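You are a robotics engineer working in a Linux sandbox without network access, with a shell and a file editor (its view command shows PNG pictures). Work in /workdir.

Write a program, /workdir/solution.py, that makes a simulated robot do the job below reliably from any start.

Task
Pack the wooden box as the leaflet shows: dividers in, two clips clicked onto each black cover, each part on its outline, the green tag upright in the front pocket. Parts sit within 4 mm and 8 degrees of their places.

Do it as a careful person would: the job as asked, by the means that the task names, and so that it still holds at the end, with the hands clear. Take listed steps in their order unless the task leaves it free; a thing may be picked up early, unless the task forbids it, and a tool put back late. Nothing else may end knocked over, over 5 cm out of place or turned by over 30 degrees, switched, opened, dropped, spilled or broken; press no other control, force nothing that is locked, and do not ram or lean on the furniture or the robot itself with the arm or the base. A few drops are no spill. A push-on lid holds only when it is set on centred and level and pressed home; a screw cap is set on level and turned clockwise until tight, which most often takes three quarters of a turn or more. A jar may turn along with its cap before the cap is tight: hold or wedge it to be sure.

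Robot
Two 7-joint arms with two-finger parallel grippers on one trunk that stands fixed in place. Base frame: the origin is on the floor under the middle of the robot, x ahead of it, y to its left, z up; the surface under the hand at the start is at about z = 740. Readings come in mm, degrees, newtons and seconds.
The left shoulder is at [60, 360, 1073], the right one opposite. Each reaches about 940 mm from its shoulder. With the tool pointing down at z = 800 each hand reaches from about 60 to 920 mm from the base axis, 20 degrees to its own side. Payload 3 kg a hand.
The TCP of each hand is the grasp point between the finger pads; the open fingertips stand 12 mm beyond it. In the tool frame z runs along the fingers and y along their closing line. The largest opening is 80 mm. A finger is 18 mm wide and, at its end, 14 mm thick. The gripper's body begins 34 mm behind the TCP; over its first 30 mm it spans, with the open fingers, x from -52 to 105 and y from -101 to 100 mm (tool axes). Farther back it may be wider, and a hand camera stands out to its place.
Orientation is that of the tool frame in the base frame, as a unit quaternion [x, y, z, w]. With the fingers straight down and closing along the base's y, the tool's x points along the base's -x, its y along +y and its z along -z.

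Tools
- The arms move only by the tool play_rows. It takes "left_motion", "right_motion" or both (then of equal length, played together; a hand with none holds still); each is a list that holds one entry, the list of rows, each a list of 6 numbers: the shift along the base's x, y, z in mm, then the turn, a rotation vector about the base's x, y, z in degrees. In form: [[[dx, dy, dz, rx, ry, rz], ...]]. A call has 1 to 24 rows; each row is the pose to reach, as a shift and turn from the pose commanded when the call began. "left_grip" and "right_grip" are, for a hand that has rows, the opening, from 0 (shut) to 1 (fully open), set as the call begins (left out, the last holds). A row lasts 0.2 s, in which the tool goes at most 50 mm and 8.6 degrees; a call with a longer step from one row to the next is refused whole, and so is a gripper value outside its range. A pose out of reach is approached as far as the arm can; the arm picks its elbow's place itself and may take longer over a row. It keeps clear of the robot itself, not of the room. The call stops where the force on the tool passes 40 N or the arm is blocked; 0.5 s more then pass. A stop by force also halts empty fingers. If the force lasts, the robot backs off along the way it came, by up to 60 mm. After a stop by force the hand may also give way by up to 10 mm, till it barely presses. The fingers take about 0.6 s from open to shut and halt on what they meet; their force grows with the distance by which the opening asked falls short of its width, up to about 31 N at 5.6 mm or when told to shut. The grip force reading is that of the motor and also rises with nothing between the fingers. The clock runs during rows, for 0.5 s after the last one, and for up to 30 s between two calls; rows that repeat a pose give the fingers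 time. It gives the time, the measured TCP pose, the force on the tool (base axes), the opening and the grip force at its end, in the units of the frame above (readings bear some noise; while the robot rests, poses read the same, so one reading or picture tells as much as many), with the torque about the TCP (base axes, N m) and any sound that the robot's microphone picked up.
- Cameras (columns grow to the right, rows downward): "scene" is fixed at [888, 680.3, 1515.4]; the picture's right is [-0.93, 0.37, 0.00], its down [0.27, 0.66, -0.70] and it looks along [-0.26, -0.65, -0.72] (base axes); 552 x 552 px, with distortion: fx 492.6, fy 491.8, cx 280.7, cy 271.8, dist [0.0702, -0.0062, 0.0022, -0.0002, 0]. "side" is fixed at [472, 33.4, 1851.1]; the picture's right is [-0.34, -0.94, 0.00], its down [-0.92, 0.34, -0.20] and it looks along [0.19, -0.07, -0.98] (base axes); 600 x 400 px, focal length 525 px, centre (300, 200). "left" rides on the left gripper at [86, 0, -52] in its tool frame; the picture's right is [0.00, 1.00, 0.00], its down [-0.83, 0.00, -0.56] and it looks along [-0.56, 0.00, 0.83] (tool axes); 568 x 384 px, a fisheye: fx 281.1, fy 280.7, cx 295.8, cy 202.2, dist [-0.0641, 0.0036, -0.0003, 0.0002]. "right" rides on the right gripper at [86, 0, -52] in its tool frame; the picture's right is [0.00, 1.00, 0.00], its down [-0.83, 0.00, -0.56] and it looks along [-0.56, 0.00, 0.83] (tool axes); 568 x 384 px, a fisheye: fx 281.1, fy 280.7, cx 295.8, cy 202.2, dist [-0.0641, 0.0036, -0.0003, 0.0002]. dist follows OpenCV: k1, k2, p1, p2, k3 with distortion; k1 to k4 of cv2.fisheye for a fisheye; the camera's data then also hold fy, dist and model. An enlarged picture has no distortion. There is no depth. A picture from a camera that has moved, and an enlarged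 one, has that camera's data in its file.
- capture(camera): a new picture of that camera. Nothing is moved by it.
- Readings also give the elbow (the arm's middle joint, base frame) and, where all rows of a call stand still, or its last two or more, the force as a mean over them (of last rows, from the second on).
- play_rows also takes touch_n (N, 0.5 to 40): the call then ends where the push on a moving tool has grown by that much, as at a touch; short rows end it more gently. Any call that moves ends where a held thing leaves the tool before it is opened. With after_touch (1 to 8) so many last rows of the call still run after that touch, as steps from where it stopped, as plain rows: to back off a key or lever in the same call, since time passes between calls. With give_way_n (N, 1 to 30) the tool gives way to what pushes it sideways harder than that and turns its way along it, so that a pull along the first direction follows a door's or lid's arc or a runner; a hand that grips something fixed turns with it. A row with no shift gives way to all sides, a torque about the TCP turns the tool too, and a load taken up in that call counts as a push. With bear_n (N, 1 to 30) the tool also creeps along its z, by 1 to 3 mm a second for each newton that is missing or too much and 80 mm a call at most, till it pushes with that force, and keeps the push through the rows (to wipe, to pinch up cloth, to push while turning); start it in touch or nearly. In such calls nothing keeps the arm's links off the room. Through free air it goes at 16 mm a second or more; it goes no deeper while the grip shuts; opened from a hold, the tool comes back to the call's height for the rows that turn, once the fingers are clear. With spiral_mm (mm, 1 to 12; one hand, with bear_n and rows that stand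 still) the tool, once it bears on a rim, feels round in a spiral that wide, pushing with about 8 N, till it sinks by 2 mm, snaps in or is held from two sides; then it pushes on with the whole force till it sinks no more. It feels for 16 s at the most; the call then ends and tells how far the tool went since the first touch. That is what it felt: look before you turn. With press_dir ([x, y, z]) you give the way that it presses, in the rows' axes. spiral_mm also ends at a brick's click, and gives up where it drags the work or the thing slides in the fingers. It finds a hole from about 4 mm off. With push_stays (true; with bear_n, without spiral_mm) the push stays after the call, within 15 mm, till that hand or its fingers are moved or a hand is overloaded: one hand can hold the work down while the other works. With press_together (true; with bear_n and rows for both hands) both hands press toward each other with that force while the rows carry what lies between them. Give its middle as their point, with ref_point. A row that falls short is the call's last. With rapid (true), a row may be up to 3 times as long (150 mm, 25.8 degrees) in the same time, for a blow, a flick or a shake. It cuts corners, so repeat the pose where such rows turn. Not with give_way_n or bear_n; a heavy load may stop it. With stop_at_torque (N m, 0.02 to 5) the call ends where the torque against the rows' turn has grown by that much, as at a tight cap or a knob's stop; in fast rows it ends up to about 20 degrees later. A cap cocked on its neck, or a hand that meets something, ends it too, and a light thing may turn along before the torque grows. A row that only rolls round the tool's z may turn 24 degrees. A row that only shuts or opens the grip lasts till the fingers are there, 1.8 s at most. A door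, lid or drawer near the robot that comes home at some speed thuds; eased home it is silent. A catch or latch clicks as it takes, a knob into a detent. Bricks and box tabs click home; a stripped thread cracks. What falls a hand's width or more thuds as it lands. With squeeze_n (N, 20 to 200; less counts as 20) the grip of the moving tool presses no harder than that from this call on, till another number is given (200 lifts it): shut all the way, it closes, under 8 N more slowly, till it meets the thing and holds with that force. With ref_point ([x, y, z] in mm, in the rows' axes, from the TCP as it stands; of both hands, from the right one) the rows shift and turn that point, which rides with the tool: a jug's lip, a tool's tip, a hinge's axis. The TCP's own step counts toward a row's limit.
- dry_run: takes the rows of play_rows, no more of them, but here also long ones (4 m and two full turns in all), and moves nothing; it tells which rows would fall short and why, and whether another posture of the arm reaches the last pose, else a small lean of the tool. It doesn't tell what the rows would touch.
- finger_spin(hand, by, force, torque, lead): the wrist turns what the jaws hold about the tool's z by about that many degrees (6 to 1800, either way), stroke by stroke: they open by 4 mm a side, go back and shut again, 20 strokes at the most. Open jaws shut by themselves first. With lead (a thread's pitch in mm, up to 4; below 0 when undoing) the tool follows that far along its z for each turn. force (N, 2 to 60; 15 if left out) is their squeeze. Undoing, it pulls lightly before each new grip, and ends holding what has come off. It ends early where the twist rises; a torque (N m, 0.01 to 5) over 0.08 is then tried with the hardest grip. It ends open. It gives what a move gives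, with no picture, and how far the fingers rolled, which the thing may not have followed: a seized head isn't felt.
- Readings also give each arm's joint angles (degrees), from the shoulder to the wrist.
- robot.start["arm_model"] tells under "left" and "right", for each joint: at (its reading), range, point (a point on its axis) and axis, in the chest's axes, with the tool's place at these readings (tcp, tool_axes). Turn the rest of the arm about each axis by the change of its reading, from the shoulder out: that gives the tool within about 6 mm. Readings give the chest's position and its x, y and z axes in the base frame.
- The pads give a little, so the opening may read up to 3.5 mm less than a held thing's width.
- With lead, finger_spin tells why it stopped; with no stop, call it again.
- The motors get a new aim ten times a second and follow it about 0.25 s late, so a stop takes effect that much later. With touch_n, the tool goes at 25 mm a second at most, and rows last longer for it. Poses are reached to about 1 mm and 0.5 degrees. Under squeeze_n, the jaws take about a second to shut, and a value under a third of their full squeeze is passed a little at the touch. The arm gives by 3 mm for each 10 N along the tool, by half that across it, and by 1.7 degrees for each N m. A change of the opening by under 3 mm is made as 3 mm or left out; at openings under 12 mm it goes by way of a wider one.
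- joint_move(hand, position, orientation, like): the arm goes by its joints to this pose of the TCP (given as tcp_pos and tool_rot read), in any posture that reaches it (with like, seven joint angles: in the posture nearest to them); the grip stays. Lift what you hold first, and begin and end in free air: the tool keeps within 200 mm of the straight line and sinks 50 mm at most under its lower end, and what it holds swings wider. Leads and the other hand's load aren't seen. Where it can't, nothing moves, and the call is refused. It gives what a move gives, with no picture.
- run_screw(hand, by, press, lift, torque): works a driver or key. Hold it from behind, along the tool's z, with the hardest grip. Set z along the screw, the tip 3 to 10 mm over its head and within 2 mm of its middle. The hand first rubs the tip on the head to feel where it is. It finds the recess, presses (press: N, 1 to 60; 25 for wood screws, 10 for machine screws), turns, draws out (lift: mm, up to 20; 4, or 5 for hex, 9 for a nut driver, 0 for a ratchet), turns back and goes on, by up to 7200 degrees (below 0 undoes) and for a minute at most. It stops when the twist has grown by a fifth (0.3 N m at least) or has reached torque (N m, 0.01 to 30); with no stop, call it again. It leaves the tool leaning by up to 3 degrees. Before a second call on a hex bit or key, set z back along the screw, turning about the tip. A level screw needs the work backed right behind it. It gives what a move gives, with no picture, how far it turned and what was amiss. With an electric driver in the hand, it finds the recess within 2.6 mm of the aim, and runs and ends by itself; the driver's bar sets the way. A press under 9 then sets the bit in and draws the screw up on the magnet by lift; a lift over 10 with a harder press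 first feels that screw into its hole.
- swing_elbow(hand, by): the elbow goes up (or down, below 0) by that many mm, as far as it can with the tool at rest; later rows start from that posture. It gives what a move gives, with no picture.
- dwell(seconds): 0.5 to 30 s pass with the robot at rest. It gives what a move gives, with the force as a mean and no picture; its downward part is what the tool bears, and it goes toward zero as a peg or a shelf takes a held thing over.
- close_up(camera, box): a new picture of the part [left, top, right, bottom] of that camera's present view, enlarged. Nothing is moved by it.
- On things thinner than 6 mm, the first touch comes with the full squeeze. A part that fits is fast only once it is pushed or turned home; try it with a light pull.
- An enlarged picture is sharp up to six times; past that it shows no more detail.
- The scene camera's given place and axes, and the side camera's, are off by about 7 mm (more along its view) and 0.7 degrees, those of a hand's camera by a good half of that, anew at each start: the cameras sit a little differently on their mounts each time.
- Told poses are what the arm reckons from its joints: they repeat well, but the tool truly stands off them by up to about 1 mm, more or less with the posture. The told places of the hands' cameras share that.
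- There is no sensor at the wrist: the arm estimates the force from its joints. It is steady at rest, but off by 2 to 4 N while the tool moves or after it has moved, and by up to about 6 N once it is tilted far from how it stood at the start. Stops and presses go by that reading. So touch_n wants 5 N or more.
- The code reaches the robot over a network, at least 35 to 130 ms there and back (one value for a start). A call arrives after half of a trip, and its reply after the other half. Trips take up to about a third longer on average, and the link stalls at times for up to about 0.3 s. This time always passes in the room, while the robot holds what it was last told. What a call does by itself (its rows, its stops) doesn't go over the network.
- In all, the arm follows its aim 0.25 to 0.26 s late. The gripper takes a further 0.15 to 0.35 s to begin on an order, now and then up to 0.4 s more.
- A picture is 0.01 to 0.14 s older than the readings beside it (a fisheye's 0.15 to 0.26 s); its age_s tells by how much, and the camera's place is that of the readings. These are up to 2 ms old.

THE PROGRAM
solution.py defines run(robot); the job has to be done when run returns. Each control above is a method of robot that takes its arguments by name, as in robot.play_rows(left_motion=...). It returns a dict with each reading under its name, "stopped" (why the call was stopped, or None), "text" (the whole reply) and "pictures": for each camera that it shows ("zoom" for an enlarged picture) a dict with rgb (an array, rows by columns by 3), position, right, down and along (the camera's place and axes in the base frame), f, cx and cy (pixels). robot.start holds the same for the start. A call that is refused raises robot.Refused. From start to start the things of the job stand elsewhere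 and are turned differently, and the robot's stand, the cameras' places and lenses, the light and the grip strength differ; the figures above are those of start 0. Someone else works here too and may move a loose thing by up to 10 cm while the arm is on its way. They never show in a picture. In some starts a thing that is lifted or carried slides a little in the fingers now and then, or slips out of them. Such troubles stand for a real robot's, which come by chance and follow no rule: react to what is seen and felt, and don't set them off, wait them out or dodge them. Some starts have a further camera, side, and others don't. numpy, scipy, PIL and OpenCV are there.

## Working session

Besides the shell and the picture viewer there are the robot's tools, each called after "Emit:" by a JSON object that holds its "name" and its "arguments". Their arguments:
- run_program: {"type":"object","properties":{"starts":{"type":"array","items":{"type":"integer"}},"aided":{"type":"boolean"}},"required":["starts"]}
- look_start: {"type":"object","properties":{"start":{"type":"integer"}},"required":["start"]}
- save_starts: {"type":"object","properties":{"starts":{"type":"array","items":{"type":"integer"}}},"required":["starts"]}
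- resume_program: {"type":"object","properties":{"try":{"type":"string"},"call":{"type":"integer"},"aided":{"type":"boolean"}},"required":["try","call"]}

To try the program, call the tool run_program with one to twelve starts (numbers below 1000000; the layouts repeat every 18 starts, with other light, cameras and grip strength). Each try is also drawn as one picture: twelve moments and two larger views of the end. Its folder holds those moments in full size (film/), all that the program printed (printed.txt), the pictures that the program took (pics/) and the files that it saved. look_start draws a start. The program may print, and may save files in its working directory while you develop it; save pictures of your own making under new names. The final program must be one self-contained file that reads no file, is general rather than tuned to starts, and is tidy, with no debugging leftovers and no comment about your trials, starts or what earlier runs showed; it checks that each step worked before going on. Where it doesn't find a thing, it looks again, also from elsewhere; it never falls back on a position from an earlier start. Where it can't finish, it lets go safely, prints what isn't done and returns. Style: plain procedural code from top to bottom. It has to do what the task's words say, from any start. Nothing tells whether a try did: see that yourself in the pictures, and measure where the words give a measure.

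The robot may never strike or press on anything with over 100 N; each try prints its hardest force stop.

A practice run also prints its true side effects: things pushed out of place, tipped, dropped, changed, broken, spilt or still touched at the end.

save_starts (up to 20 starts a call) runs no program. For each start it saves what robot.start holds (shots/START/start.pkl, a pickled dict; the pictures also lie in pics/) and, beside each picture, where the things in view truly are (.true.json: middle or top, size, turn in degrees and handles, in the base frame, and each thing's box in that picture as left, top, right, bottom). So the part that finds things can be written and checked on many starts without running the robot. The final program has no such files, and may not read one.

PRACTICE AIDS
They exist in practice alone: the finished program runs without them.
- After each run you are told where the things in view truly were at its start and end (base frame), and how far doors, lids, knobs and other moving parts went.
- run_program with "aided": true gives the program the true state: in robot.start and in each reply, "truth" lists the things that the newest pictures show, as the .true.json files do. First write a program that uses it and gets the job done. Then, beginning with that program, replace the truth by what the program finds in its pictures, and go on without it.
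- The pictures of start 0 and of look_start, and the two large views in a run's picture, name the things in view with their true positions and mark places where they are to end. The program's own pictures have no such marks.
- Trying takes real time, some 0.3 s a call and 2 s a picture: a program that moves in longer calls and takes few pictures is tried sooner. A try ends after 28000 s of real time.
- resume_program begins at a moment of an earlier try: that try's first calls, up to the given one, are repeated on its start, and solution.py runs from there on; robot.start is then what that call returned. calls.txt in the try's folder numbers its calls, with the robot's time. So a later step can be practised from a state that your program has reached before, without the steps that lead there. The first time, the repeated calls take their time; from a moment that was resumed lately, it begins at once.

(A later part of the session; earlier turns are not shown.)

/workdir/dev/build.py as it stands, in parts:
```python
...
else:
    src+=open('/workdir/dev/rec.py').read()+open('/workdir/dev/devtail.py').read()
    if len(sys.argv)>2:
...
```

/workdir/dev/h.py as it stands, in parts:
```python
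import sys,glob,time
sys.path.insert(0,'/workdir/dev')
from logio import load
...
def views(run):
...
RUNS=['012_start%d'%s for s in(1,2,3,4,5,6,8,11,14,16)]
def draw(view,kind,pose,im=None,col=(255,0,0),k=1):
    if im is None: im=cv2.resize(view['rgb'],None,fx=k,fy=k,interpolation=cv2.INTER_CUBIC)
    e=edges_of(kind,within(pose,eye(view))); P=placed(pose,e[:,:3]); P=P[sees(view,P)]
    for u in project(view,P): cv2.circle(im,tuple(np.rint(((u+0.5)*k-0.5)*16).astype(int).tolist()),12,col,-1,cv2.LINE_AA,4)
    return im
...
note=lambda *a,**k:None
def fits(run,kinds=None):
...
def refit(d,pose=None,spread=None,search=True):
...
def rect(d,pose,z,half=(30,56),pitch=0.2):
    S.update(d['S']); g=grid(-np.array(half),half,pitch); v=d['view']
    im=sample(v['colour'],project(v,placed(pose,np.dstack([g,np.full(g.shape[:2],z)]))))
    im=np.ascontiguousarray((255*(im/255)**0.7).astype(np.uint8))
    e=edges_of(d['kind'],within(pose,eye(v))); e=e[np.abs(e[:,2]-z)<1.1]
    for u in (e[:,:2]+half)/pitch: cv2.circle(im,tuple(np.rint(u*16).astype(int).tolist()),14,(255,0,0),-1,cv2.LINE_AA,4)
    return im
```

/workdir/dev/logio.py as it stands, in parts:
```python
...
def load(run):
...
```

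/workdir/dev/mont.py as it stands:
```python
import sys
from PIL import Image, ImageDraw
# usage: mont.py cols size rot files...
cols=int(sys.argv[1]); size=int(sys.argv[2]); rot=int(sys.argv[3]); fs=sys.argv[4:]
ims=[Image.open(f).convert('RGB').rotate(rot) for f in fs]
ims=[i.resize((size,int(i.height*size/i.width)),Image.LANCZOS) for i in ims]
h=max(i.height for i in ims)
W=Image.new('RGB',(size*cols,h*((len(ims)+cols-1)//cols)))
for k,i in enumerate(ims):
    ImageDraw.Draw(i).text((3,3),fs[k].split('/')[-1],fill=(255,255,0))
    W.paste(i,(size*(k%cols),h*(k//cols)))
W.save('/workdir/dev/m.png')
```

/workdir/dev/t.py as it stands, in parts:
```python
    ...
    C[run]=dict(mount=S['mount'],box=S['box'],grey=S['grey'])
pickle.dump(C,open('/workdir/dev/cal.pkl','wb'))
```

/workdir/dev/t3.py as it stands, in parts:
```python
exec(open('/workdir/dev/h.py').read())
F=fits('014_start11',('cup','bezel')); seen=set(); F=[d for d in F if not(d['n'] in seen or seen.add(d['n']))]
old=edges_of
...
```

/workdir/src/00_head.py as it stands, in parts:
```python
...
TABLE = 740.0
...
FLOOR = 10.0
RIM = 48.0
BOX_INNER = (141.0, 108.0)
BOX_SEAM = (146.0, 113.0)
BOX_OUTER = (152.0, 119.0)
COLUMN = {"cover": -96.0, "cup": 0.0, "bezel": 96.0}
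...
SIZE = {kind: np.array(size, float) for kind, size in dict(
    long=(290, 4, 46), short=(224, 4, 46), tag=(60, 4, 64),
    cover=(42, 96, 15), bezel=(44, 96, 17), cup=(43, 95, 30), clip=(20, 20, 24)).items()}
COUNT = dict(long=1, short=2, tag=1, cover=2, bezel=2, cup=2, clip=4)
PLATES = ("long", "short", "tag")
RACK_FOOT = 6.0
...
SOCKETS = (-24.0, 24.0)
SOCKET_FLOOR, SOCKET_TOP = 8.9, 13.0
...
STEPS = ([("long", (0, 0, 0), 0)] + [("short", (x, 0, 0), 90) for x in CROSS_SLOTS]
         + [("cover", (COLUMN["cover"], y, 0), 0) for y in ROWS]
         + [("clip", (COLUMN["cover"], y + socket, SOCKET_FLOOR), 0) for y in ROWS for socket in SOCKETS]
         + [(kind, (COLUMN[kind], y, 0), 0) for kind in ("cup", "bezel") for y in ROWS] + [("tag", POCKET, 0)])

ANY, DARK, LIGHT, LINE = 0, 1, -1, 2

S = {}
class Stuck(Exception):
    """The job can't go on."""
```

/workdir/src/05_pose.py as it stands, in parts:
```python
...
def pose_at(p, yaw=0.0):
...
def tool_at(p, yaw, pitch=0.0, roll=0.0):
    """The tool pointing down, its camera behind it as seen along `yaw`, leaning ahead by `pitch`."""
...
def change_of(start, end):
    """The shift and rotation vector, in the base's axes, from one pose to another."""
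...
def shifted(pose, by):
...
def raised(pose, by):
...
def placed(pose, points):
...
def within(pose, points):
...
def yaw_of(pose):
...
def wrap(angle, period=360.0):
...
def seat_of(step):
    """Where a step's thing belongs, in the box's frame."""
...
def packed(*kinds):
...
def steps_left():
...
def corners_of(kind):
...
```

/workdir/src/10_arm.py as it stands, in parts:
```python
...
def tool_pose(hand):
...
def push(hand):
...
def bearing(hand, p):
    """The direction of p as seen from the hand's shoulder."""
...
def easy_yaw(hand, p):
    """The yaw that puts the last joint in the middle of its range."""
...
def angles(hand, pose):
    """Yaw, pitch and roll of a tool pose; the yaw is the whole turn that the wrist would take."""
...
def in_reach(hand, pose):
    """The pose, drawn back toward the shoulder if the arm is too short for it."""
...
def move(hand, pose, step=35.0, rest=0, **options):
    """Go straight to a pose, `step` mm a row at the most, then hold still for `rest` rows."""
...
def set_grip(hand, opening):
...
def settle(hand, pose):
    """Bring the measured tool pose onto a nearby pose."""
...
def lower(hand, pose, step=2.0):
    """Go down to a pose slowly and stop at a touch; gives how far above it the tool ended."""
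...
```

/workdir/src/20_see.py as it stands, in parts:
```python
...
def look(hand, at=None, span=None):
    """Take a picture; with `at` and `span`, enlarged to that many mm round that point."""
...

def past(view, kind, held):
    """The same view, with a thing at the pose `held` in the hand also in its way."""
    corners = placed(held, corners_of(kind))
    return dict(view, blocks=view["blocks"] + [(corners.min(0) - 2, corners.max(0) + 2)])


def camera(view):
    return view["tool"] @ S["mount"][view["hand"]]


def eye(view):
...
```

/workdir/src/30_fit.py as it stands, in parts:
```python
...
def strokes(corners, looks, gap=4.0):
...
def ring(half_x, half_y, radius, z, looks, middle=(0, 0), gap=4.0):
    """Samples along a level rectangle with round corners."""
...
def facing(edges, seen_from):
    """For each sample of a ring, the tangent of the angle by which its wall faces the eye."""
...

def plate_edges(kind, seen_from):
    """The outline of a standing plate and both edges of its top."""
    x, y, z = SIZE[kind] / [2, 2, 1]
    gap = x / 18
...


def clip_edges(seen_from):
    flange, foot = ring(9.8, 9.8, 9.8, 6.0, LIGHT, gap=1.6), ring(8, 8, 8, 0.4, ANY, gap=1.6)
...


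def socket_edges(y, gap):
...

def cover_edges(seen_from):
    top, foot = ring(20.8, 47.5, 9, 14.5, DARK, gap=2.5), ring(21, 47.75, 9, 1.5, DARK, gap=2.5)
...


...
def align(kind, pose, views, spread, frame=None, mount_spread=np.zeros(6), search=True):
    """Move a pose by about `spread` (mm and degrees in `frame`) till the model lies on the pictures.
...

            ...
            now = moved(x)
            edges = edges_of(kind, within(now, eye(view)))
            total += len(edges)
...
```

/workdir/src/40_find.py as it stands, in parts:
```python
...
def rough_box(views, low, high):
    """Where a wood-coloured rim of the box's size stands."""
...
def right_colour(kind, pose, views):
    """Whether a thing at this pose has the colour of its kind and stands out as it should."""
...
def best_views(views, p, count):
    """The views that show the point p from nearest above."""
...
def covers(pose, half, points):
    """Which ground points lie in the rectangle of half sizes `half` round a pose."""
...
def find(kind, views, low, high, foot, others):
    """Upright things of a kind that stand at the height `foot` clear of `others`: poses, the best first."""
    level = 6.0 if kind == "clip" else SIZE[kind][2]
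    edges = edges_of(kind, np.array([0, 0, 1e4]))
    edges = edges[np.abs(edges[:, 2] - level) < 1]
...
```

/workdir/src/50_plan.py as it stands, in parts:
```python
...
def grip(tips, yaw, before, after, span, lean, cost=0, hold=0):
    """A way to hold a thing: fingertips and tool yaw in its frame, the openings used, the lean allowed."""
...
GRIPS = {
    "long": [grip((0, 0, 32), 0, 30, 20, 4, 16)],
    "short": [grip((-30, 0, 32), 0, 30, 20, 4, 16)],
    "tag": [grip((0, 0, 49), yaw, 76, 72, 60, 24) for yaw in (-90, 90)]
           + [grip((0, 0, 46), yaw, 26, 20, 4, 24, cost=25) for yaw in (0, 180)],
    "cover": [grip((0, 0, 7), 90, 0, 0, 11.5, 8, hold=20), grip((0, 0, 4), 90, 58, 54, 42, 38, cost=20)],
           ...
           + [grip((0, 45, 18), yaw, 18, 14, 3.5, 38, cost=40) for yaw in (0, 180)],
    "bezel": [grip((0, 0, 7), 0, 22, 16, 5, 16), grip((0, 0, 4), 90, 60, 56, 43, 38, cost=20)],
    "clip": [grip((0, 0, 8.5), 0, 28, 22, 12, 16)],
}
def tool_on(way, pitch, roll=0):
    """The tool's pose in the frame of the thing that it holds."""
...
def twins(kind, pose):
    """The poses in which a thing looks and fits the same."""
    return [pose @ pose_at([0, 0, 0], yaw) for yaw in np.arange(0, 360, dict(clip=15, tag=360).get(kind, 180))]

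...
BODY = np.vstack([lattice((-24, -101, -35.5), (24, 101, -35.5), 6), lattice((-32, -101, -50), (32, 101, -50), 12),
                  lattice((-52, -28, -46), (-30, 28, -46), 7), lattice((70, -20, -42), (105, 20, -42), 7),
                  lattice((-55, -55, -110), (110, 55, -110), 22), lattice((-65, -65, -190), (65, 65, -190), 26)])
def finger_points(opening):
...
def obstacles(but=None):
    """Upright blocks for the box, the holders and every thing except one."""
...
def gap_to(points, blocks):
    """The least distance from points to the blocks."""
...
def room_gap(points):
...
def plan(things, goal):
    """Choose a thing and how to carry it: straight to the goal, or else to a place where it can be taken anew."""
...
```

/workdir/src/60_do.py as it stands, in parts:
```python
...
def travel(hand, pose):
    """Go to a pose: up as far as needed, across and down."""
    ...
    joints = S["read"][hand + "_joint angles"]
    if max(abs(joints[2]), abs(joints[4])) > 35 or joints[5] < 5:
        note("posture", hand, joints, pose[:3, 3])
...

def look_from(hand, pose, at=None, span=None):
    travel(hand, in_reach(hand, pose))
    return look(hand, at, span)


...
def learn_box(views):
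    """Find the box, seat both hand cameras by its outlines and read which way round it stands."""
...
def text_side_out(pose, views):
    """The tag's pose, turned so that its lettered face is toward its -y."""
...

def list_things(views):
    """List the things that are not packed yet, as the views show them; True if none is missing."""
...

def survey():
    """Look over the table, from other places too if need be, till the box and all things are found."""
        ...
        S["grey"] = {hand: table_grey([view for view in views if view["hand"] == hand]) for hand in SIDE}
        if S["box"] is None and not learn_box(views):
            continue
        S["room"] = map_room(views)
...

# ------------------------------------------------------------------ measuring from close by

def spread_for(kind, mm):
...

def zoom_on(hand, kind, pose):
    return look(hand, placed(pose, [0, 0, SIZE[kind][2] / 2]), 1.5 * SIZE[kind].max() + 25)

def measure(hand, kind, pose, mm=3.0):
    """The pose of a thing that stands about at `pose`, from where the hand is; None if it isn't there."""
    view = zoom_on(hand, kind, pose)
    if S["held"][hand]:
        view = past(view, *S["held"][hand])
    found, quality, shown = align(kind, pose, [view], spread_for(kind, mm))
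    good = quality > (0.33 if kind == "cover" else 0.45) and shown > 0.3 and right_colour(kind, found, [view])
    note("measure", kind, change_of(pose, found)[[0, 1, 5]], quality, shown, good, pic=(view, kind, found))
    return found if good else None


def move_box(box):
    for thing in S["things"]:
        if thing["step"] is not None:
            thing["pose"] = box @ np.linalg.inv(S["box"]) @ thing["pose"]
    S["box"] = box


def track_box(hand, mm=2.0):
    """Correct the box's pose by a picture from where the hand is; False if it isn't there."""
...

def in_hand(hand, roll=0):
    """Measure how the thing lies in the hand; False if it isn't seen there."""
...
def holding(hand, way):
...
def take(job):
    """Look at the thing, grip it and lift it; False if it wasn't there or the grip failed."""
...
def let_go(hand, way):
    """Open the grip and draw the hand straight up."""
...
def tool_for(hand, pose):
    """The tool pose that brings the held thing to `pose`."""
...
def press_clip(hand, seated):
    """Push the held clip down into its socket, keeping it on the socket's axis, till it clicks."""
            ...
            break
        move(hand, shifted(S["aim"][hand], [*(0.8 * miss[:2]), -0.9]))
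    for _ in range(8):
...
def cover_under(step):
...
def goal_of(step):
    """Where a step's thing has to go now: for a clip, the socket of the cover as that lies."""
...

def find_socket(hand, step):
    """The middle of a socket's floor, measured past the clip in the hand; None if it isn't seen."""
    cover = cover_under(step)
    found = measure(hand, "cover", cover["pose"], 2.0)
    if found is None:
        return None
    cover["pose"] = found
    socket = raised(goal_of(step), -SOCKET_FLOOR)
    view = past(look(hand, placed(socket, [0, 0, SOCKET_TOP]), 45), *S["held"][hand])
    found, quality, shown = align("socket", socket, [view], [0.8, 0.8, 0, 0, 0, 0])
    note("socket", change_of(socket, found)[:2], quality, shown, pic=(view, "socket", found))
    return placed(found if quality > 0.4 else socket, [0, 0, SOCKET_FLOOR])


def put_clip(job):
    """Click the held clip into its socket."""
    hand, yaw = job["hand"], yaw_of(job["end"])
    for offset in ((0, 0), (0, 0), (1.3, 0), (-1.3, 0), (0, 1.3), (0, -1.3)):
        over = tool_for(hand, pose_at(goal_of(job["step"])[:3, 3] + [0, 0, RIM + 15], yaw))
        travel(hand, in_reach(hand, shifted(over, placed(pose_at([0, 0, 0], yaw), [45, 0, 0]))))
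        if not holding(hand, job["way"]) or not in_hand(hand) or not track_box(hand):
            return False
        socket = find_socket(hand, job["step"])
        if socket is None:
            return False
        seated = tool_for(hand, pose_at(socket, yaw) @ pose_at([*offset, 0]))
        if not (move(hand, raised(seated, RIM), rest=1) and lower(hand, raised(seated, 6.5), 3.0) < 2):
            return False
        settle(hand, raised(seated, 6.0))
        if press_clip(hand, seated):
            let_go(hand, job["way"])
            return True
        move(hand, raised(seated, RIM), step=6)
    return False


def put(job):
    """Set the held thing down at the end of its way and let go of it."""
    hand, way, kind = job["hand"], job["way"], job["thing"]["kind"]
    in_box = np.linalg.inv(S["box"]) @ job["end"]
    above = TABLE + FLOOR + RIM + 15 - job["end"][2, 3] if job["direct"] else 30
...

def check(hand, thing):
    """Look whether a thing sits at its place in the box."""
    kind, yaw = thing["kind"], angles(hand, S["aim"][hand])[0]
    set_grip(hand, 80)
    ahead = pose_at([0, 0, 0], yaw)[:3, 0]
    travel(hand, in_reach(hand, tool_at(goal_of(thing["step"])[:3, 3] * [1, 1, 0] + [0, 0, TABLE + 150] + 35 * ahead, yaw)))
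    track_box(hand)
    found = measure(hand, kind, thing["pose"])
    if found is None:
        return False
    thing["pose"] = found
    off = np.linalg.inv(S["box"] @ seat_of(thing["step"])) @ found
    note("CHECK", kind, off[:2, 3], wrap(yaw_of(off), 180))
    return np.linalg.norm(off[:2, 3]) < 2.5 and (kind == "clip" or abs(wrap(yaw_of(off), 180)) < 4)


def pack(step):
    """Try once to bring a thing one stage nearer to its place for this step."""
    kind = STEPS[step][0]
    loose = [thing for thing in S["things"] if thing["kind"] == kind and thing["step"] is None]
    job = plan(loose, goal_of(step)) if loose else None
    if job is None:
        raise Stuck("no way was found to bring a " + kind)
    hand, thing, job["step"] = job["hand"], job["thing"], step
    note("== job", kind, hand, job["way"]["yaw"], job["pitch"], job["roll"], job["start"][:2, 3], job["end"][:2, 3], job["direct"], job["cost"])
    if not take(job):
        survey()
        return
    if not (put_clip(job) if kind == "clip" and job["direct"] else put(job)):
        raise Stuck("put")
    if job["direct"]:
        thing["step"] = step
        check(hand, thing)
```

```bash
cd /workdir; cat > dev/ed.py <<'E'
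def sub(f,a,b,n=1):
    f='/workdir/'+f; s=open(f).read(); assert a in s,(f,a); open(f,'w').write(s.replace(a,b) if n==0 else s.replace(a,b,n))
def between(f,a,b,new):
    f='/workdir/'+f; s=open(f).read(); i=s.index(a); j=len(s) if b is None else s.index(b,i+1); open(f,'w').write(s[:i]+new+s[j:])
E
python - <<'E'
import sys; sys.path.insert(0,'/workdir/dev')
from ed import *
between('src/30_fit.py','def plate_edges','def clip_edges','''def plate_edges(kind, seen_from, carried):
    """Both edges of a standing plate's top and its outline; the lower part only while it is carried."""
    x, y, z = SIZE[kind] / [2, 2, 1]
    rows = [ring(x, y, 0, z, ANY, gap=x / 18)]
    for end in (-1, 1):
        for face in (-1, 1):
            if (seen_from[0] * end > x) != (seen_from[1] * face > y):
                rows.append(strokes([(end * x, face * y, 2 if carried else z - 30), (end * x, face * y, z - 2)], ANY, 2.0))
        rows.append(strokes([(end * x, -1.0, z), (end * x, 1.0, z)], ANY, 0.5))
    if carried:
        foot = ring(x, y, 0, 0, ANY, gap=x / 18)
        rows.append(foot[facing(foot, seen_from) > 0.1])
    return np.vstack(rows)


''')
between('src/30_fit.py','def cover_edges','# ----','''def cover_edges(seen_from, clips):
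    top, foot = ring(20.8, 47.5, 9, 14.5, DARK, gap=2.5), ring(21, 47.75, 9, 1.5, DARK, gap=2.5)
    rows = [top[facing(top, seen_from) <= 0], foot[facing(foot, seen_from) > 0], ring(18.4, 45.3, 7, 14.5, DARK, gap=4)]
    for y in SOCKETS:
        socket = np.array([0, y, SOCKET_FLOOR])
        filled = any(np.linalg.norm(clip - socket) < 15 for clip in clips)
        rows.append(clip_edges(seen_from - socket) + [*socket, 0, 0, 0, 0] if filled else socket_edges(y, 2.5))
    return np.vstack(rows)


def edges_of(kind, pose, seen_from):
    """The edges, in its own frame, that a thing at this pose shows to an eye at `seen_from`."""
    seen_from = within(pose, seen_from)
    if kind == "box":
        rows = [ring(*BOX_SEAM, 0, RIM, LINE, gap=8), ring(*BOX_INNER, 0, RIM, ANY, gap=12), ring(*BOX_OUTER, 0, RIM, ANY, gap=12)]
        return np.vstack(rows + [ring(22.3, 47.3, 4, 0, LINE, STEPS[step][1], 6) for step in steps_left() if STEPS[step][0] in COLUMN])
    if kind == "cover":
        return cover_edges(seen_from, [within(pose, clip["pose"][:3, 3]) for clip in packed("clip")])
    if kind == "socket":
        return socket_edges(0, 1.2)
    if kind == "cup":
        return np.vstack([ring(22.1, 48, 13, 30, ANY, gap=3), ring(18.2, 44.1, 9.5, 30, DARK, gap=3)])
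    if kind == "bezel":
        return np.vstack([ring(21.6, 47.2, 0, 17, ANY, gap=3)] + [ring(14.3, 17.7, 0, 17, ANY, (0, y), 3) for y in (-21, 21)])
    return clip_edges(seen_from) if kind == "clip" else plate_edges(kind, seen_from, S["carried"] is not None)


''')
sub('src/30_fit.py','edges_of(kind, within(now, eye(view)))','edges_of(kind, now, eye(view))')
sub('src/40_find.py','edges_of(kind, np.array([0, 0, 1e4]))','edges_of(kind, np.eye(4), [0, 0, 1e4])')
sub('src/00_head.py','cup=(43, 95, 30)','cup=(44, 96, 30)')
sub('dev/devtail.py','edges_of(kind,within(pose,eye(view)))','edges_of(kind,pose,eye(view))')
sub('dev/h.py','edges_of(kind,within(pose,eye(view)))','edges_of(kind,pose,eye(view))')
sub('dev/h.py',"edges_of(d['kind'],within(pose,eye(v)))","edges_of(d['kind'],pose,eye(v))")
sub('src/50_plan.py','"clip": [grip((0, 0, 8.5), 0, 28, 22, 12, 16)]','"clip": [grip((0, 0, 9.5), 0, 28, 17, 12, 16)]')
sub('src/50_plan.py','"bezel": [grip((0, 0, 7), 0, 22, 16, 5, 16)','"bezel": [grip((0, 0, 7), 0, 22, 14, 7.5, 16)')

# held things are in the way of every picture but the one that measures them
sub('src/60_do.py','''def look_from(hand, pose, at=None, span=None):
    travel(hand, in_reach(hand, pose))
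    return look(hand, at, span)
''','''def look_past(hand, at=None, span=None):
    """A picture in which what the hand holds counts as being in the way."""
    view = look(hand, at, span)
    if S["held"][hand]:
        kind, held = S["held"][hand]
        corners = placed(held, corners_of(kind))
        view["blocks"].append((corners.min(0) - 2, corners.max(0) + 2))
    return view


def look_from(hand, pose):
    travel(hand, in_reach(hand, pose))
    return look_past(hand)


def look_round(hand, p):
    """Pictures of the table round a point."""
    yaw = bearing(hand, p)
    return [look_from(hand, tool_at(placed(pose_at([p[0], p[1], TABLE], yaw), spot), yaw, pitch))
            for spot, pitch in (((-60, 70, 250), -15), ((-60, -70, 250), -15), ((70, 0, 250), -5))]
''')
between('src/20_see.py','def past(','def camera(','')
between('src/60_do.py','def list_things','def survey','''def list_things(views, low=(300, -760), high=(1000, 680)):
    """List anew the loose things between two corners, as the views show them; True if none is missing."""
    S["things"] = [thing for thing in S["things"] if thing["step"] is not None
                   or (thing["pose"][:2, 3] < np.add(low, 60)).any() or (thing["pose"][:2, 3] > np.add(high, -60)).any()]
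    box, middle = (S["box"], np.array(BOX_OUTER) + 3), S["box"][:2, 3]
    for kind, count in COUNT.items():
        for inside in (False, True):
            missing = count - sum(thing["kind"] == kind for thing in S["things"])
            if not missing or (inside and kind in PLATES):
                continue
            taken = [(thing["pose"], SIZE[thing["kind"]][:2] / 2 + (14 if thing["pose"][2, 3] == TABLE + RACK_FOOT else 3)) for thing in S["things"]]
            if inside:
                found = [pose for pose in find(kind, views, middle - 190, middle + 190, TABLE + FLOOR, taken) if covers(*box, pose[:3, 3])]
            else:
                found = find(kind, views, low, high, TABLE + (RACK_FOOT if kind in PLATES else 0), taken + [box])
            for pose in found:
                if missing and not any(covers(other, half + SIZE[kind].min() / 2, pose[:3, 3]) for other, half in taken):
                    S["things"].append(dict(kind=kind, pose=text_side_out(pose, views) if kind == "tag" else pose, step=None))
                    taken.append((pose, SIZE[kind][:2] / 2 + 3))
                    missing -= 1
    note("things", [(t["kind"], *np.rint([*t["pose"][:2, 3], yaw_of(t["pose"])]).astype(int).tolist()) for t in S["things"] if t["step"] is None])
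    return len(S["things"]) == sum(COUNT.values())


def move_box(box):
    for thing in packed(*COUNT):
        thing["pose"] = box @ np.linalg.inv(S["box"]) @ thing["pose"]
    S["box"] = box


def fit_box(views, start, mm):
    """Correct the box's pose, which is within about `mm` of `start`; False if the views don't show it there."""
    box, quality, shown = align("box", start, views, [mm, mm, 0, 0, 0, mm / 4])
    note("box", change_of(S["box"], box)[[0, 1, 5]], quality, shown, pic=(views[-1], "box", box))
    if quality > 0.5 and shown > 0.1:
        move_box(box)
    return quality > 0.5 and shown > 0.1


def follow_box(views):
    """Find the box again where it may have been moved to."""
    if fit_box(views, S["box"], 3.0):
        return True
    rough = rough_box(views, S["box"][:2, 3] - 330, S["box"][:2, 3] + 330)
    move_box(min(twins("box", rough), key=lambda box: abs(wrap(yaw_of(box) - yaw_of(S["box"])))))
    return fit_box(views, S["box"], 7.0) and fit_box(views, S["box"], 2.0)


''')
sub('src/60_do.py','''        if S["box"] is None and not learn_box(views):
            continue''','''        if not (learn_box(views) if S["box"] is None else follow_box(best_views(views, S["box"][:3, 3] + [0, 0, RIM], 3))):
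            continue''')
sub('src/60_do.py','''# ------------------------------------------------------------------ measuring''','''def look_again(hand, thing):
    """Look for a thing that isn't where it should be: near there first, then everywhere."""
    thing["step"], p = None, thing["pose"][:3, 3]
    set_grip(hand, 80)
    if not list_things(look_round(hand, p), p[:2] - 190, p[:2] + 190):
        survey()


# ------------------------------------------------------------------ measuring''')
between('src/60_do.py','def zoom_on','def in_hand','''def measure(hand, kind, pose, mm=3.0):
    """The pose of a thing that stands about at `pose`, from where the hand is; None if it isn't there."""
    view = look_past(hand, placed(pose, [0, 0, SIZE[kind][2] / 2]), 1.5 * SIZE[kind].max() + 25)
    found, quality, shown = align(kind, pose, [view], spread_for(kind, mm))
    good = quality > (0.33 if kind in ("cover", "bezel") else 0.45) and shown > 0.3 and right_colour(kind, found, [view])
    note("measure", kind, change_of(pose, found)[[0, 1, 5]], quality, shown, good, pic=(view, kind, found))
    return found if good else None


def track_box(hand):
    """Correct the box's pose by a picture from where the hand is; False if the hand had to go and look for it."""
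    if fit_box([look_past(hand)], S["box"], 2.0):
        return True
    if not follow_box(look_round(hand, S["box"][:3, 3])) and not follow_box(look_round(hand, S["box"][:3, 3] + [50, 0, 0])):
        raise Stuck("the box was not found again")
    return False


''')
between('src/60_do.py','def find_socket','def check(','''def find_socket(hand, step):
    """The middle of a socket's floor, measured past the clip in the hand; None if it isn't seen."""
    cover = cover_under(step)
    found = measure(hand, "cover", cover["pose"], 2.0)
    if found is None:
        return None
    cover["pose"] = found
    socket = raised(goal_of(step), -SOCKET_FLOOR)
    view = look_past(hand, placed(socket, [0, 0, SOCKET_TOP]), 45)
    found, quality, shown = align("socket", socket, [view], [0.8, 0.8, 0, 0, 0, 0])
    note("socket", change_of(socket, found)[:2], quality, shown, pic=(view, "socket", found))
    return placed(found if quality > 0.4 else socket, [0, 0, SOCKET_FLOOR])


def put_clip(job):
    """Click the held clip into its socket."""
    hand, yaw = job["hand"], yaw_of(job["end"])
    for offset in RETRIES:
        over = tool_for(hand, pose_at(goal_of(job["step"])[:3, 3] + [0, 0, RIM + 15], yaw))
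        travel(hand, in_reach(hand, shifted(over, placed(pose_at([0, 0, 0], yaw), [45, 0, 0]))))
        if not holding(hand, job["way"]) or not in_hand(hand):
            return False
        socket = find_socket(hand, job["step"]) if track_box(hand) else None
        if socket is None:
            continue
        seated = tool_for(hand, pose_at(socket, yaw) @ pose_at([*offset, 0]))
        if move(hand, raised(seated, RIM), rest=1) and lower(hand, raised(seated, 6.5), 3.0) < 2:
            settle(hand, raised(seated, 6.0))
            if press_clip(hand, seated):
                let_go(hand, job["way"])
                return True
        move(hand, raised(seated, RIM), step=6)
    return False


def set_down(hand, end, past):
    """Lower the held thing till it stands at `end`, or `past` mm deeper; gives how far above `end` it stopped."""
    tool = tool_for(hand, end)
    short = lower(hand, raised(tool, 3)) + 3
    if short < 4.5:
        short = lower(hand, raised(tool, -past), 1.0) - past
    note("put", S["held"][hand][0], hand, short, push(hand))
    return short


def put(job):
    """Set the held thing down at the end of its way and let go of it."""
    hand, way, kind = job["hand"], job["way"], job["thing"]["kind"]
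    in_box, near = np.linalg.inv(S["box"]) @ job["end"], np.linalg.norm((job["end"] - job["start"])[:3, 3]) < 12
    above = TABLE + FLOOR + RIM + 15 - job["end"][2, 3] if job["direct"] else 35
    for offset in RETRIES:
        end = S["box"] @ in_box if job["direct"] else job["end"]
        if near:
            near, above_now = False, tool_pose(hand)[2, 3] - tool_for(hand, end)[2, 3]
        else:
            travel(hand, in_reach(hand, raised(tool_for(hand, end), above)))
            if not holding(hand, way) or not in_hand(hand, job["roll"]):
                return False
            if job["direct"] and not track_box(hand):
                continue
            end, above_now = S["box"] @ in_box if job["direct"] else end, above - 9
        end = end @ pose_at([*offset, 0])
        move(hand, raised(tool_for(hand, end), above_now), step=10, rest=1)
        settle(hand, raised(tool_for(hand, end), above_now))
        if set_down(hand, end, -0.3 if kind in PLATES else 0.3) < 2.8:
            let_go(hand, way)
            job["thing"]["pose"] = end
            return True
        move(hand, raised(tool_for(hand, end), above), step=6)
    return False


''')
between('src/60_do.py','def check(',None,'''def check(hand, thing):
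    """Look whether a thing sits at its place in the box; if not, it counts as loose again."""
    kind, yaw, found = thing["kind"], angles(hand, S["aim"][hand])[0], None
    set_grip(hand, 80)
    for turn, ahead, height in ((0, 35, 150), (0, 0, 130), (40, 20, 170)):
        yaw -= turn * np.sign(yaw - easy_yaw(hand, thing["pose"][:3, 3]))
        over = placed(pose_at(goal_of(thing["step"])[:3, 3] * [1, 1, 0], yaw), [ahead, 0, TABLE + height])
        travel(hand, in_reach(hand, tool_at(over, yaw)))
        found = measure(hand, kind, thing["pose"]) if track_box(hand) else None
        if found is not None:
            break
    if found is None:
        look_again(hand, thing)
        return
    thing["pose"] = found
    off = np.linalg.inv(S["box"] @ seat_of(thing["step"])) @ found
    note("CHECK", kind, off[:2, 3], wrap(yaw_of(off), 180))
    if kind in COLUMN and (np.linalg.norm(off[:2, 3]) > 2.6 or abs(wrap(yaw_of(off), 180)) > 4):
        thing["step"] = None


def pack(step):
    """Try once to bring a thing one stage nearer to its place for this step."""
    kind, goal = STEPS[step][0], goal_of(step)
    loose = [thing for thing in S["things"] if thing["kind"] == kind and thing["step"] is None]
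    there = [thing for thing in loose if np.linalg.norm((thing["pose"] - goal)[:3, 3]) < 45]
    job = plan(there or loose, goal) if loose else None
    if job is None:
        raise Stuck("no way was found to bring a " + kind)
    hand, thing, job["step"] = job["hand"], job["thing"], step
    note("== job", kind, hand, job["way"]["yaw"], job["pitch"], job["roll"], job["start"][:2, 3], job["end"][:2, 3], job["direct"], job["cost"])
    if not take(job):
        if S["held"][hand]:
            raise Stuck("lost at lift")
        look_again(hand, thing)
    elif not (put_clip(job) if kind == "clip" and job["direct"] else put(job)):
        raise Stuck("put")
    elif job["direct"]:
        thing["step"] = step
        check(hand, thing)
        if kind == "clip" and step + 1 not in (5 + 1, 7 + 1) and thing["step"] is not None:
            check(hand, cover_under(step))
''')
sub('src/60_do.py','''if kind == "clip" and step + 1 not in (5 + 1, 7 + 1) and thing["step"] is not None:''','''if kind == "clip" and thing["step"] is not None and len(packed("clip")) % 2 == 0:''')
sub('src/60_do.py','*(0.8 * miss[:2])','*(0.6 * miss[:2])',0)
sub('src/60_do.py','''    if max(abs(joints[2]), abs(joints[4])) > 35 or joints[5] < 5:''','''    if max(abs(joints[2]), abs(joints[4])) > 50 or joints[5] < 5:''')
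sub('src/00_head.py','''ANY, DARK''','''RETRIES = ((0, 0), (0, 0), (0, 1.3), (0, -1.3), (1.3, 0), (-1.3, 0))
ANY, DARK''')
E
python dev/build.py; cat > dev/t1.py <<'E'
exec(open('/workdir/dev/h.py').read())
C=pickle.load(open('/workdir/dev/cal.pkl','rb'))
print(type(C), list(C)[:2], list(C[RUNS[0]]) if isinstance(C[RUNS[0]],dict) else len(C[RUNS[0]]))
F=fits('014_start11',('tag','cover'))
for d in F:
    q,a,b=refit(d); print(d['n'],d['kind'],round(a,2),round(b,2),change_of(np.linalg.inv(d['tool'])@d['pose'],np.linalg.inv(d['tool'])@q))
E
python dev/t1.py; sed -n 1,30p dev/t2.py
```

```text
1410 lines
<class 'dict'> ['012_start1', '012_start2'] ['mount', 'box', 'grey']
124 cover 0.55 1.0 [-0.86 -0.1   0.   -0.    0.    0.33]
131 cover 0.65 0.59 [-0.34 -0.12  0.9   0.   -0.83 -0.07]
131 cover 0.64 0.6 [-0.45 -0.1   0.99 -0.05 -0.89 -0.07]
146 cover 0.57 1.0 [ 1.27 -0.15 -0.    0.   -0.    0.14]
149 cover 0.6 1.0 [-0.49  1.    0.   -0.   -0.   -0.14]
156 cover 0.6 0.58 [-1.72 -0.1   0.89  0.01 -0.95  0.07]
156 cover 0.62 0.58 [-2.08 -0.08  1.13  0.   -1.1   0.04]
171 cover 0.54 1.0 [ 1.74  0.23 -0.01  0.   -0.    0.09]
186 cover 0.53 1.0 [-0.22  0.01  0.    0.    0.    0.02]
234 cover 0.55 1.0 [ 1.54 -0.33 -0.01  0.    0.    0.12]
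284 cover 0.62 1.0 [-0.86  0.09  0.01  0.   -0.    0.23]
333 cover 0.65 1.0 [-0.04 -0.28  0.   -0.   -0.   -0.04]
479 tag 0.72 1.0 [-0.78 -0.17  0.    0.   -0.    0.31]
486 tag 0.8 0.84 [-0.12 -0.47  0.37  0.35  1.11 -0.08]
486 tag 0.9 0.85 [-0.3  -0.45  0.65  0.31  1.19 -0.11]
from h import *
import pickle
def note(*a): pass
L=load(RUNS[0]); init(L)
for s in range(18):
    T=truth('x_start%d'%s); t0=time.time()
    S['things']=[dict(kind=NAMES[t['name']],pose=tpose(t)) for t in T if t['name'] in NAMES and 'box' not in t['name']]
    S['box']=B=[tpose(t) for t in T if 'box' in t['name']][0]
    lg=[t for t in S['things'] if t['kind']=='long'][0]['pose']; dx,dy=lg[0,3]-695,lg[1,3]-230
    g=grid(MAP_LOW,MAP_HIGH,MAP_PITCH); room=np.zeros(g.shape[:2])
    for y in(-600,600): room[(abs(g[...,1]-y-dy)<84)&(g[...,0]>531+dx)]=76
    room=np.maximum(room,np.where(abs(g[...,1]+23-dy)<245,(g[...,0]-885-dx)*1.25,0)); S['room']=room
    S['rack']=[t['pose'] for t in S['things'] if t['kind'] in('long','short')]
    S['holders']=[(t['pose'],np.array((36,16) if t['kind']=='tag' else (86,24)),764) for t in S['things'] if t['kind'] in PLATES]
    steps=[('long',pose_at([0,0,0]))]+[('short',pose_at([x,0,0],90)) for x in CROSS_SLOTS]+[('cover',pose_at([-96,y,0])) for y in ROWS]+[('clip',pose_at([-96,y+k,8.9])) for y in ROWS for k in SOCKETS]+[(k,pose_at([COLUMN[k],y,0])) for k in('cup','bezel') for y in ROWS]+[('tag',pose_at(POCKET))]
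    out=[]
    for kind,seat in steps:
        for it in range(3):
            p=plan([t for t in S['things'] if t['kind']==kind and not t.get('done')],B@seat)
            if p is None: out.append(kind+':NONE'); break
            p['thing']['pose']=p['end']
            k=[i for i,w in enumerate(GRIPS[kind]) if w is p['way']][0]
            out.append('%s%s%s%s%s%s'%(kind[:2],p['hand'][0].upper(),'g%d'%k if k else '','p%d'%p['pitch'] if p['pitch'] else '','r%d'%p['roll'] if p['roll'] else '','' if p['direct'] else '>(%d,%d)'%tuple(p['end'][:2,3]))+('[%d]'%p['cost'] if p['cost']>50 else ''))
            if p['direct']: p['thing']['done']=True; break
    print(s,' '.join(out),'%.0fs'%(time.time()-t0))
```

```bash
cd /workdir; sed -i "s/pose=tpose(t)) for t in T if t\['name'\] in NAMES and/pose=tpose(t),step=None) for t in T if t['name'] in NAMES and/; s/def note(\*a): pass//" dev/t2.py; timeout 550 python dev/t2.py
```

```text
0 loL shL shL coR coRr5>(480,-120)[69] coL clL clL clL clL cuR cuRp-8r-13[57] beR beRg1p-16>(640,-320)[94] beR taLg1 6s
1 loL shL shL coR coR clL clL clL clip:NONE cuR cuR beR beRp-8r-9 taL 6s
2 loL shL shL coL coRr5 clL clL clL clL cuR cuRr-13[51] beR beRp8r-9[59] taLg1 5s
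3 loL shL shL coR coRr9 clL>(560,280)[58] clRp8 clL>(560,200)[57] clR clLp8 clL cuR cuRg2p31>(680,-280)[139] cuR beR>(560,-280)[62] beLp8 beRp-8 taL>(818,270)[85] taLp24 9s
4 loL shL shL coR coRr5 clL clL clL clL cuL cuL beR beRp16>(680,-120)[72] beL taLg2 6s
5 loL shL shL coL coRr9>(640,-160)[70] coL clL clL clL clL cuR cuRp8 beR beRp16r-9>(680,-160)[93] beRr5 taLg1 6s
6 loL shL shL coLp-8r13[56] coRr9>(520,-120)[73] coL clL clL clL clL cuL cuRp-16[52] beR beR taLg1 5s
7 loL shL shL coRr5 coRr9>(520,40)[70] coL clL clL clL clL cuR cuRr-13 beR beR taLg1 6s
8 loL shL shL coR coR clL clL clL clLp8 cuRp-8 cuR beRp8r13[73] beRg1p24>(680,-320)[107] beRr5 taL>(622,130)[53] taRg1 6s
9 loL shL shL coR coRr5 clL clL clL clLp8 cuR cuR beR beR taLg1 6s
10 loL shL shL coR coR>(520,-200)[55] coL clL clL clL clLp8 cuR cuRp16 beR beRp-8r-5 taLg1 6s
11 loL shL shL coR coR clL clL clL clL cuR cuR beR beR taLg1 6s
12 loL shL shL coR coRr-5 clL clL clL clL cuR cuR beRp8 beRr-9 taLg1 6s
13 loL shL shL coRr5 coRr5 clL clL clL clL cuR cuR beR beR taLg1 6s
14 loL shL shL coLr5 coRr9>(480,-120)[68] coL clL clL clL clLp8[55] cuL cuRp16r-5[59] beR beR taLg1 6s
15 loL shL shL coR coR clL clL clL clLp-16[67] cuR cuRp8 beR beR taL>(622,130)[54] taRg1 6s
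16 loR shR shR coRr5 coRr9 clR clR clLp8 clL>(600,240)[65] clRp8 cuR cuR beR beR taLg1p8 6s
17 loR shR shR coR coRr9 clR clR clL clL cuR cuR beRp8r-5 beRr-13 taL>(768,30)[52] taRg1p8 7s
```

```bash
cd /workdir; python - <<'E'
s=open('dev/t2.py').read()
s=s[:s.index('    steps=')].replace('range(18)','[1]')+'''
    print(dx,dy,[(t['kind'],t['pose'][:2,3]) for t in S['things'] if t['kind'] in('clip','tag')])
    S['things']=[t for t in S['things'] if t['kind'] not in('long','short')]
    th=[t for t in S['things'] if t['kind']=='clip' and abs(t['pose'][0,3]-706)<3][0]; bl=obstacles(but=th); way=GRIPS['clip'][0]
    res=[]
    for yaw in range(0,360,5):
      for pitch in(-24,-16,-8,0,8,16,24):
        for roll in(-9,-5,0,5,9):
            tool=pose_at(th['pose'][:3,3],yaw)@tool_on(way,pitch,roll); body=placed(tool,BODY); f=placed(tool,finger_points(28))
            res.append((min(gap_to(body,bl),gap_to(f,bl),room_gap(body)-3),yaw,pitch,roll,gap_to(body,bl),gap_to(f,bl),room_gap(body),wrap(yaw-easy_yaw('left',tool[:3,3]))))
    res.sort(reverse=True); print(np.array(res[:12])); print(np.array([r for r in res if r[3]==0 and abs(r[2])<=16][:8]))
'''
open('dev/t4.py','w').write(s)
E
python dev/t4.py; python dev/mont.py 2 700 0 shots/1/pics/000_scene.png shots/1/pics/000_left.png
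```

```text
0.0 0.0 [('tag', array([785., 405.])), ('clip', array([461., 294.])), ('clip', array([536., 381.])), ('clip', array([666., 391.])), ('clip', array([706., 435.]))]
[[  15.32  105.    -24.     -5.     15.32   16.21   22.42  148.12]
 [  14.64  105.    -24.     -9.     16.2    14.64   22.57  148.13]
 [  13.92  110.    -16.     -5.     13.92   13.95   39.8   153.21]
 [  13.81  215.    -24.     -5.     13.81   25.31   37.81 -101.47]
 [  13.28  110.    -24.      9.     14.23   19.03   16.28  153.1 ]
 [  12.54  110.    -16.     -9.     14.2    12.54   34.7   153.22]
 [  12.44  115.     -8.     -5.     12.69   12.44   45.2   158.3 ]
 [  12.34  220.    -24.      0.     12.34   27.52   44.21  -96.5 ]
 [  12.31  105.    -24.      0.     12.31   18.36   25.45  148.11]
 [  12.15  100.    -24.     -9.     12.15   16.08   19.42  143.12]
 [  11.16  115.     -8.     -9.     12.29   11.16   37.92  158.31]
 [  10.8   125.      0.     -9.     12.88   10.8    40.68  168.41]]
[[ 10.44 110.   -16.     0.    10.44  15.92  37.46 153.19]
 [  7.73 115.    -8.     0.     7.73  14.37  47.54 158.28]
 [  7.48 105.   -16.     0.     7.48  16.91  37.46 148.19]
 [  6.23 110.    -8.     0.     6.23  14.75  47.54 153.28]
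 [  6.17 310.   -16.     0.     6.17  14.3   50.39  -6.5 ]
 [  5.03 125.     8.     0.     5.03  13.49  49.24 168.44]
 [  4.96 120.     0.     0.     4.96  13.47  57.   163.36]
 [  3.64 115.     0.     0.     3.64  13.41  57.   158.36]]
```

View /workdir/dev/m.png

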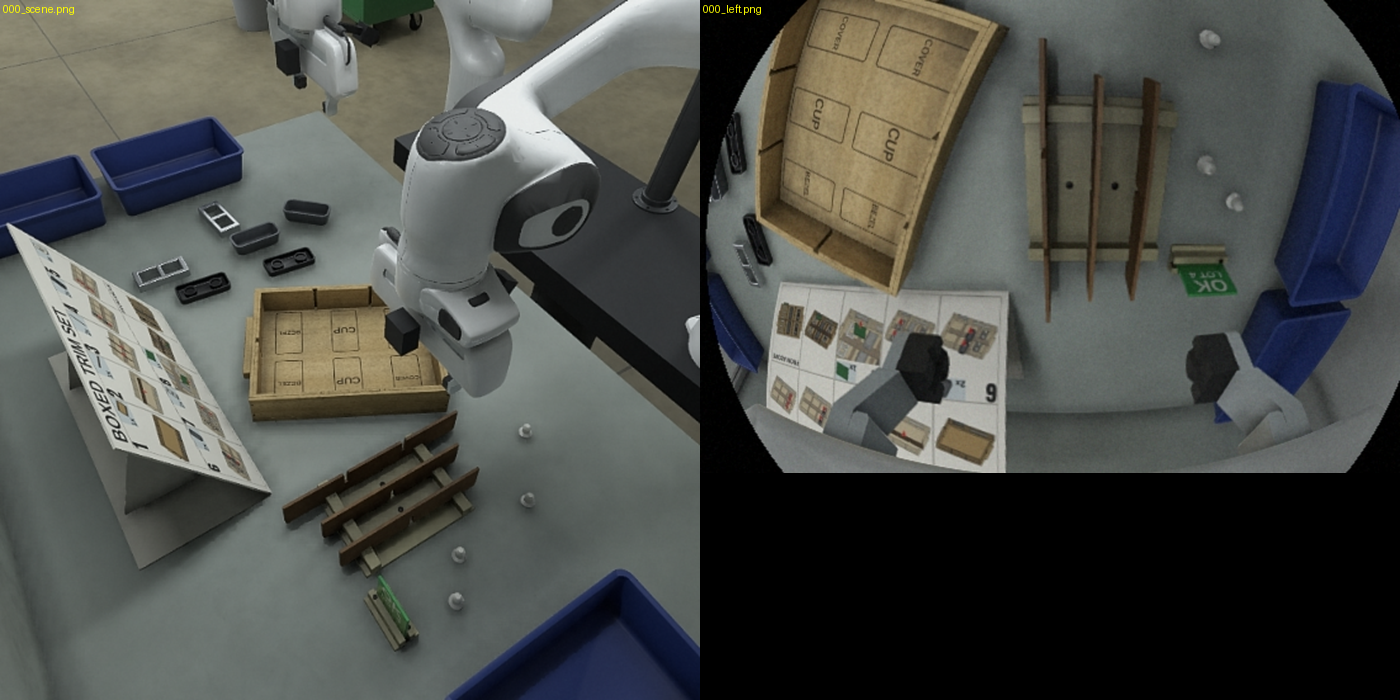

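```bash
cd /workdir; python - <<'E'
import sys; sys.path.insert(0,'/workdir/dev')
from ed import *
sub('src/50_plan.py','dict(clip=15, tag=360)','dict(clip=6, tag=360)')
sub('src/50_plan.py','0, 28, 17, 12, 16)]','0, 28, 17, 12, 24)]')
E
sed -i 's/for s in range(18)/for s in eval(sys.argv[1])/' dev/t2.py; python dev/t2.py "[1,3,16]"; python dev/build.py
```

```text
1 loL shL shL coR coR clL clL clL clLp-16[69] cuR cuR beR beRp-8r-9 taL 14s
3 loL shL shL coR coRr9 clL>(560,280)[58] clRp8 clL>(560,200)[57] clR clLp8 clL cuR cuRg2p31>(680,-280)[139] cuR beR>(560,-280)[62] beLp8 beRp-8 taL>(818,270)[85] taLp24 20s
16 loR shR shR coRr5 coRr9 clR clR clLp8 clL>(600,240)[65] clRp8 cuR cuR beR beR taLg1p8 15s
1410 lines
```

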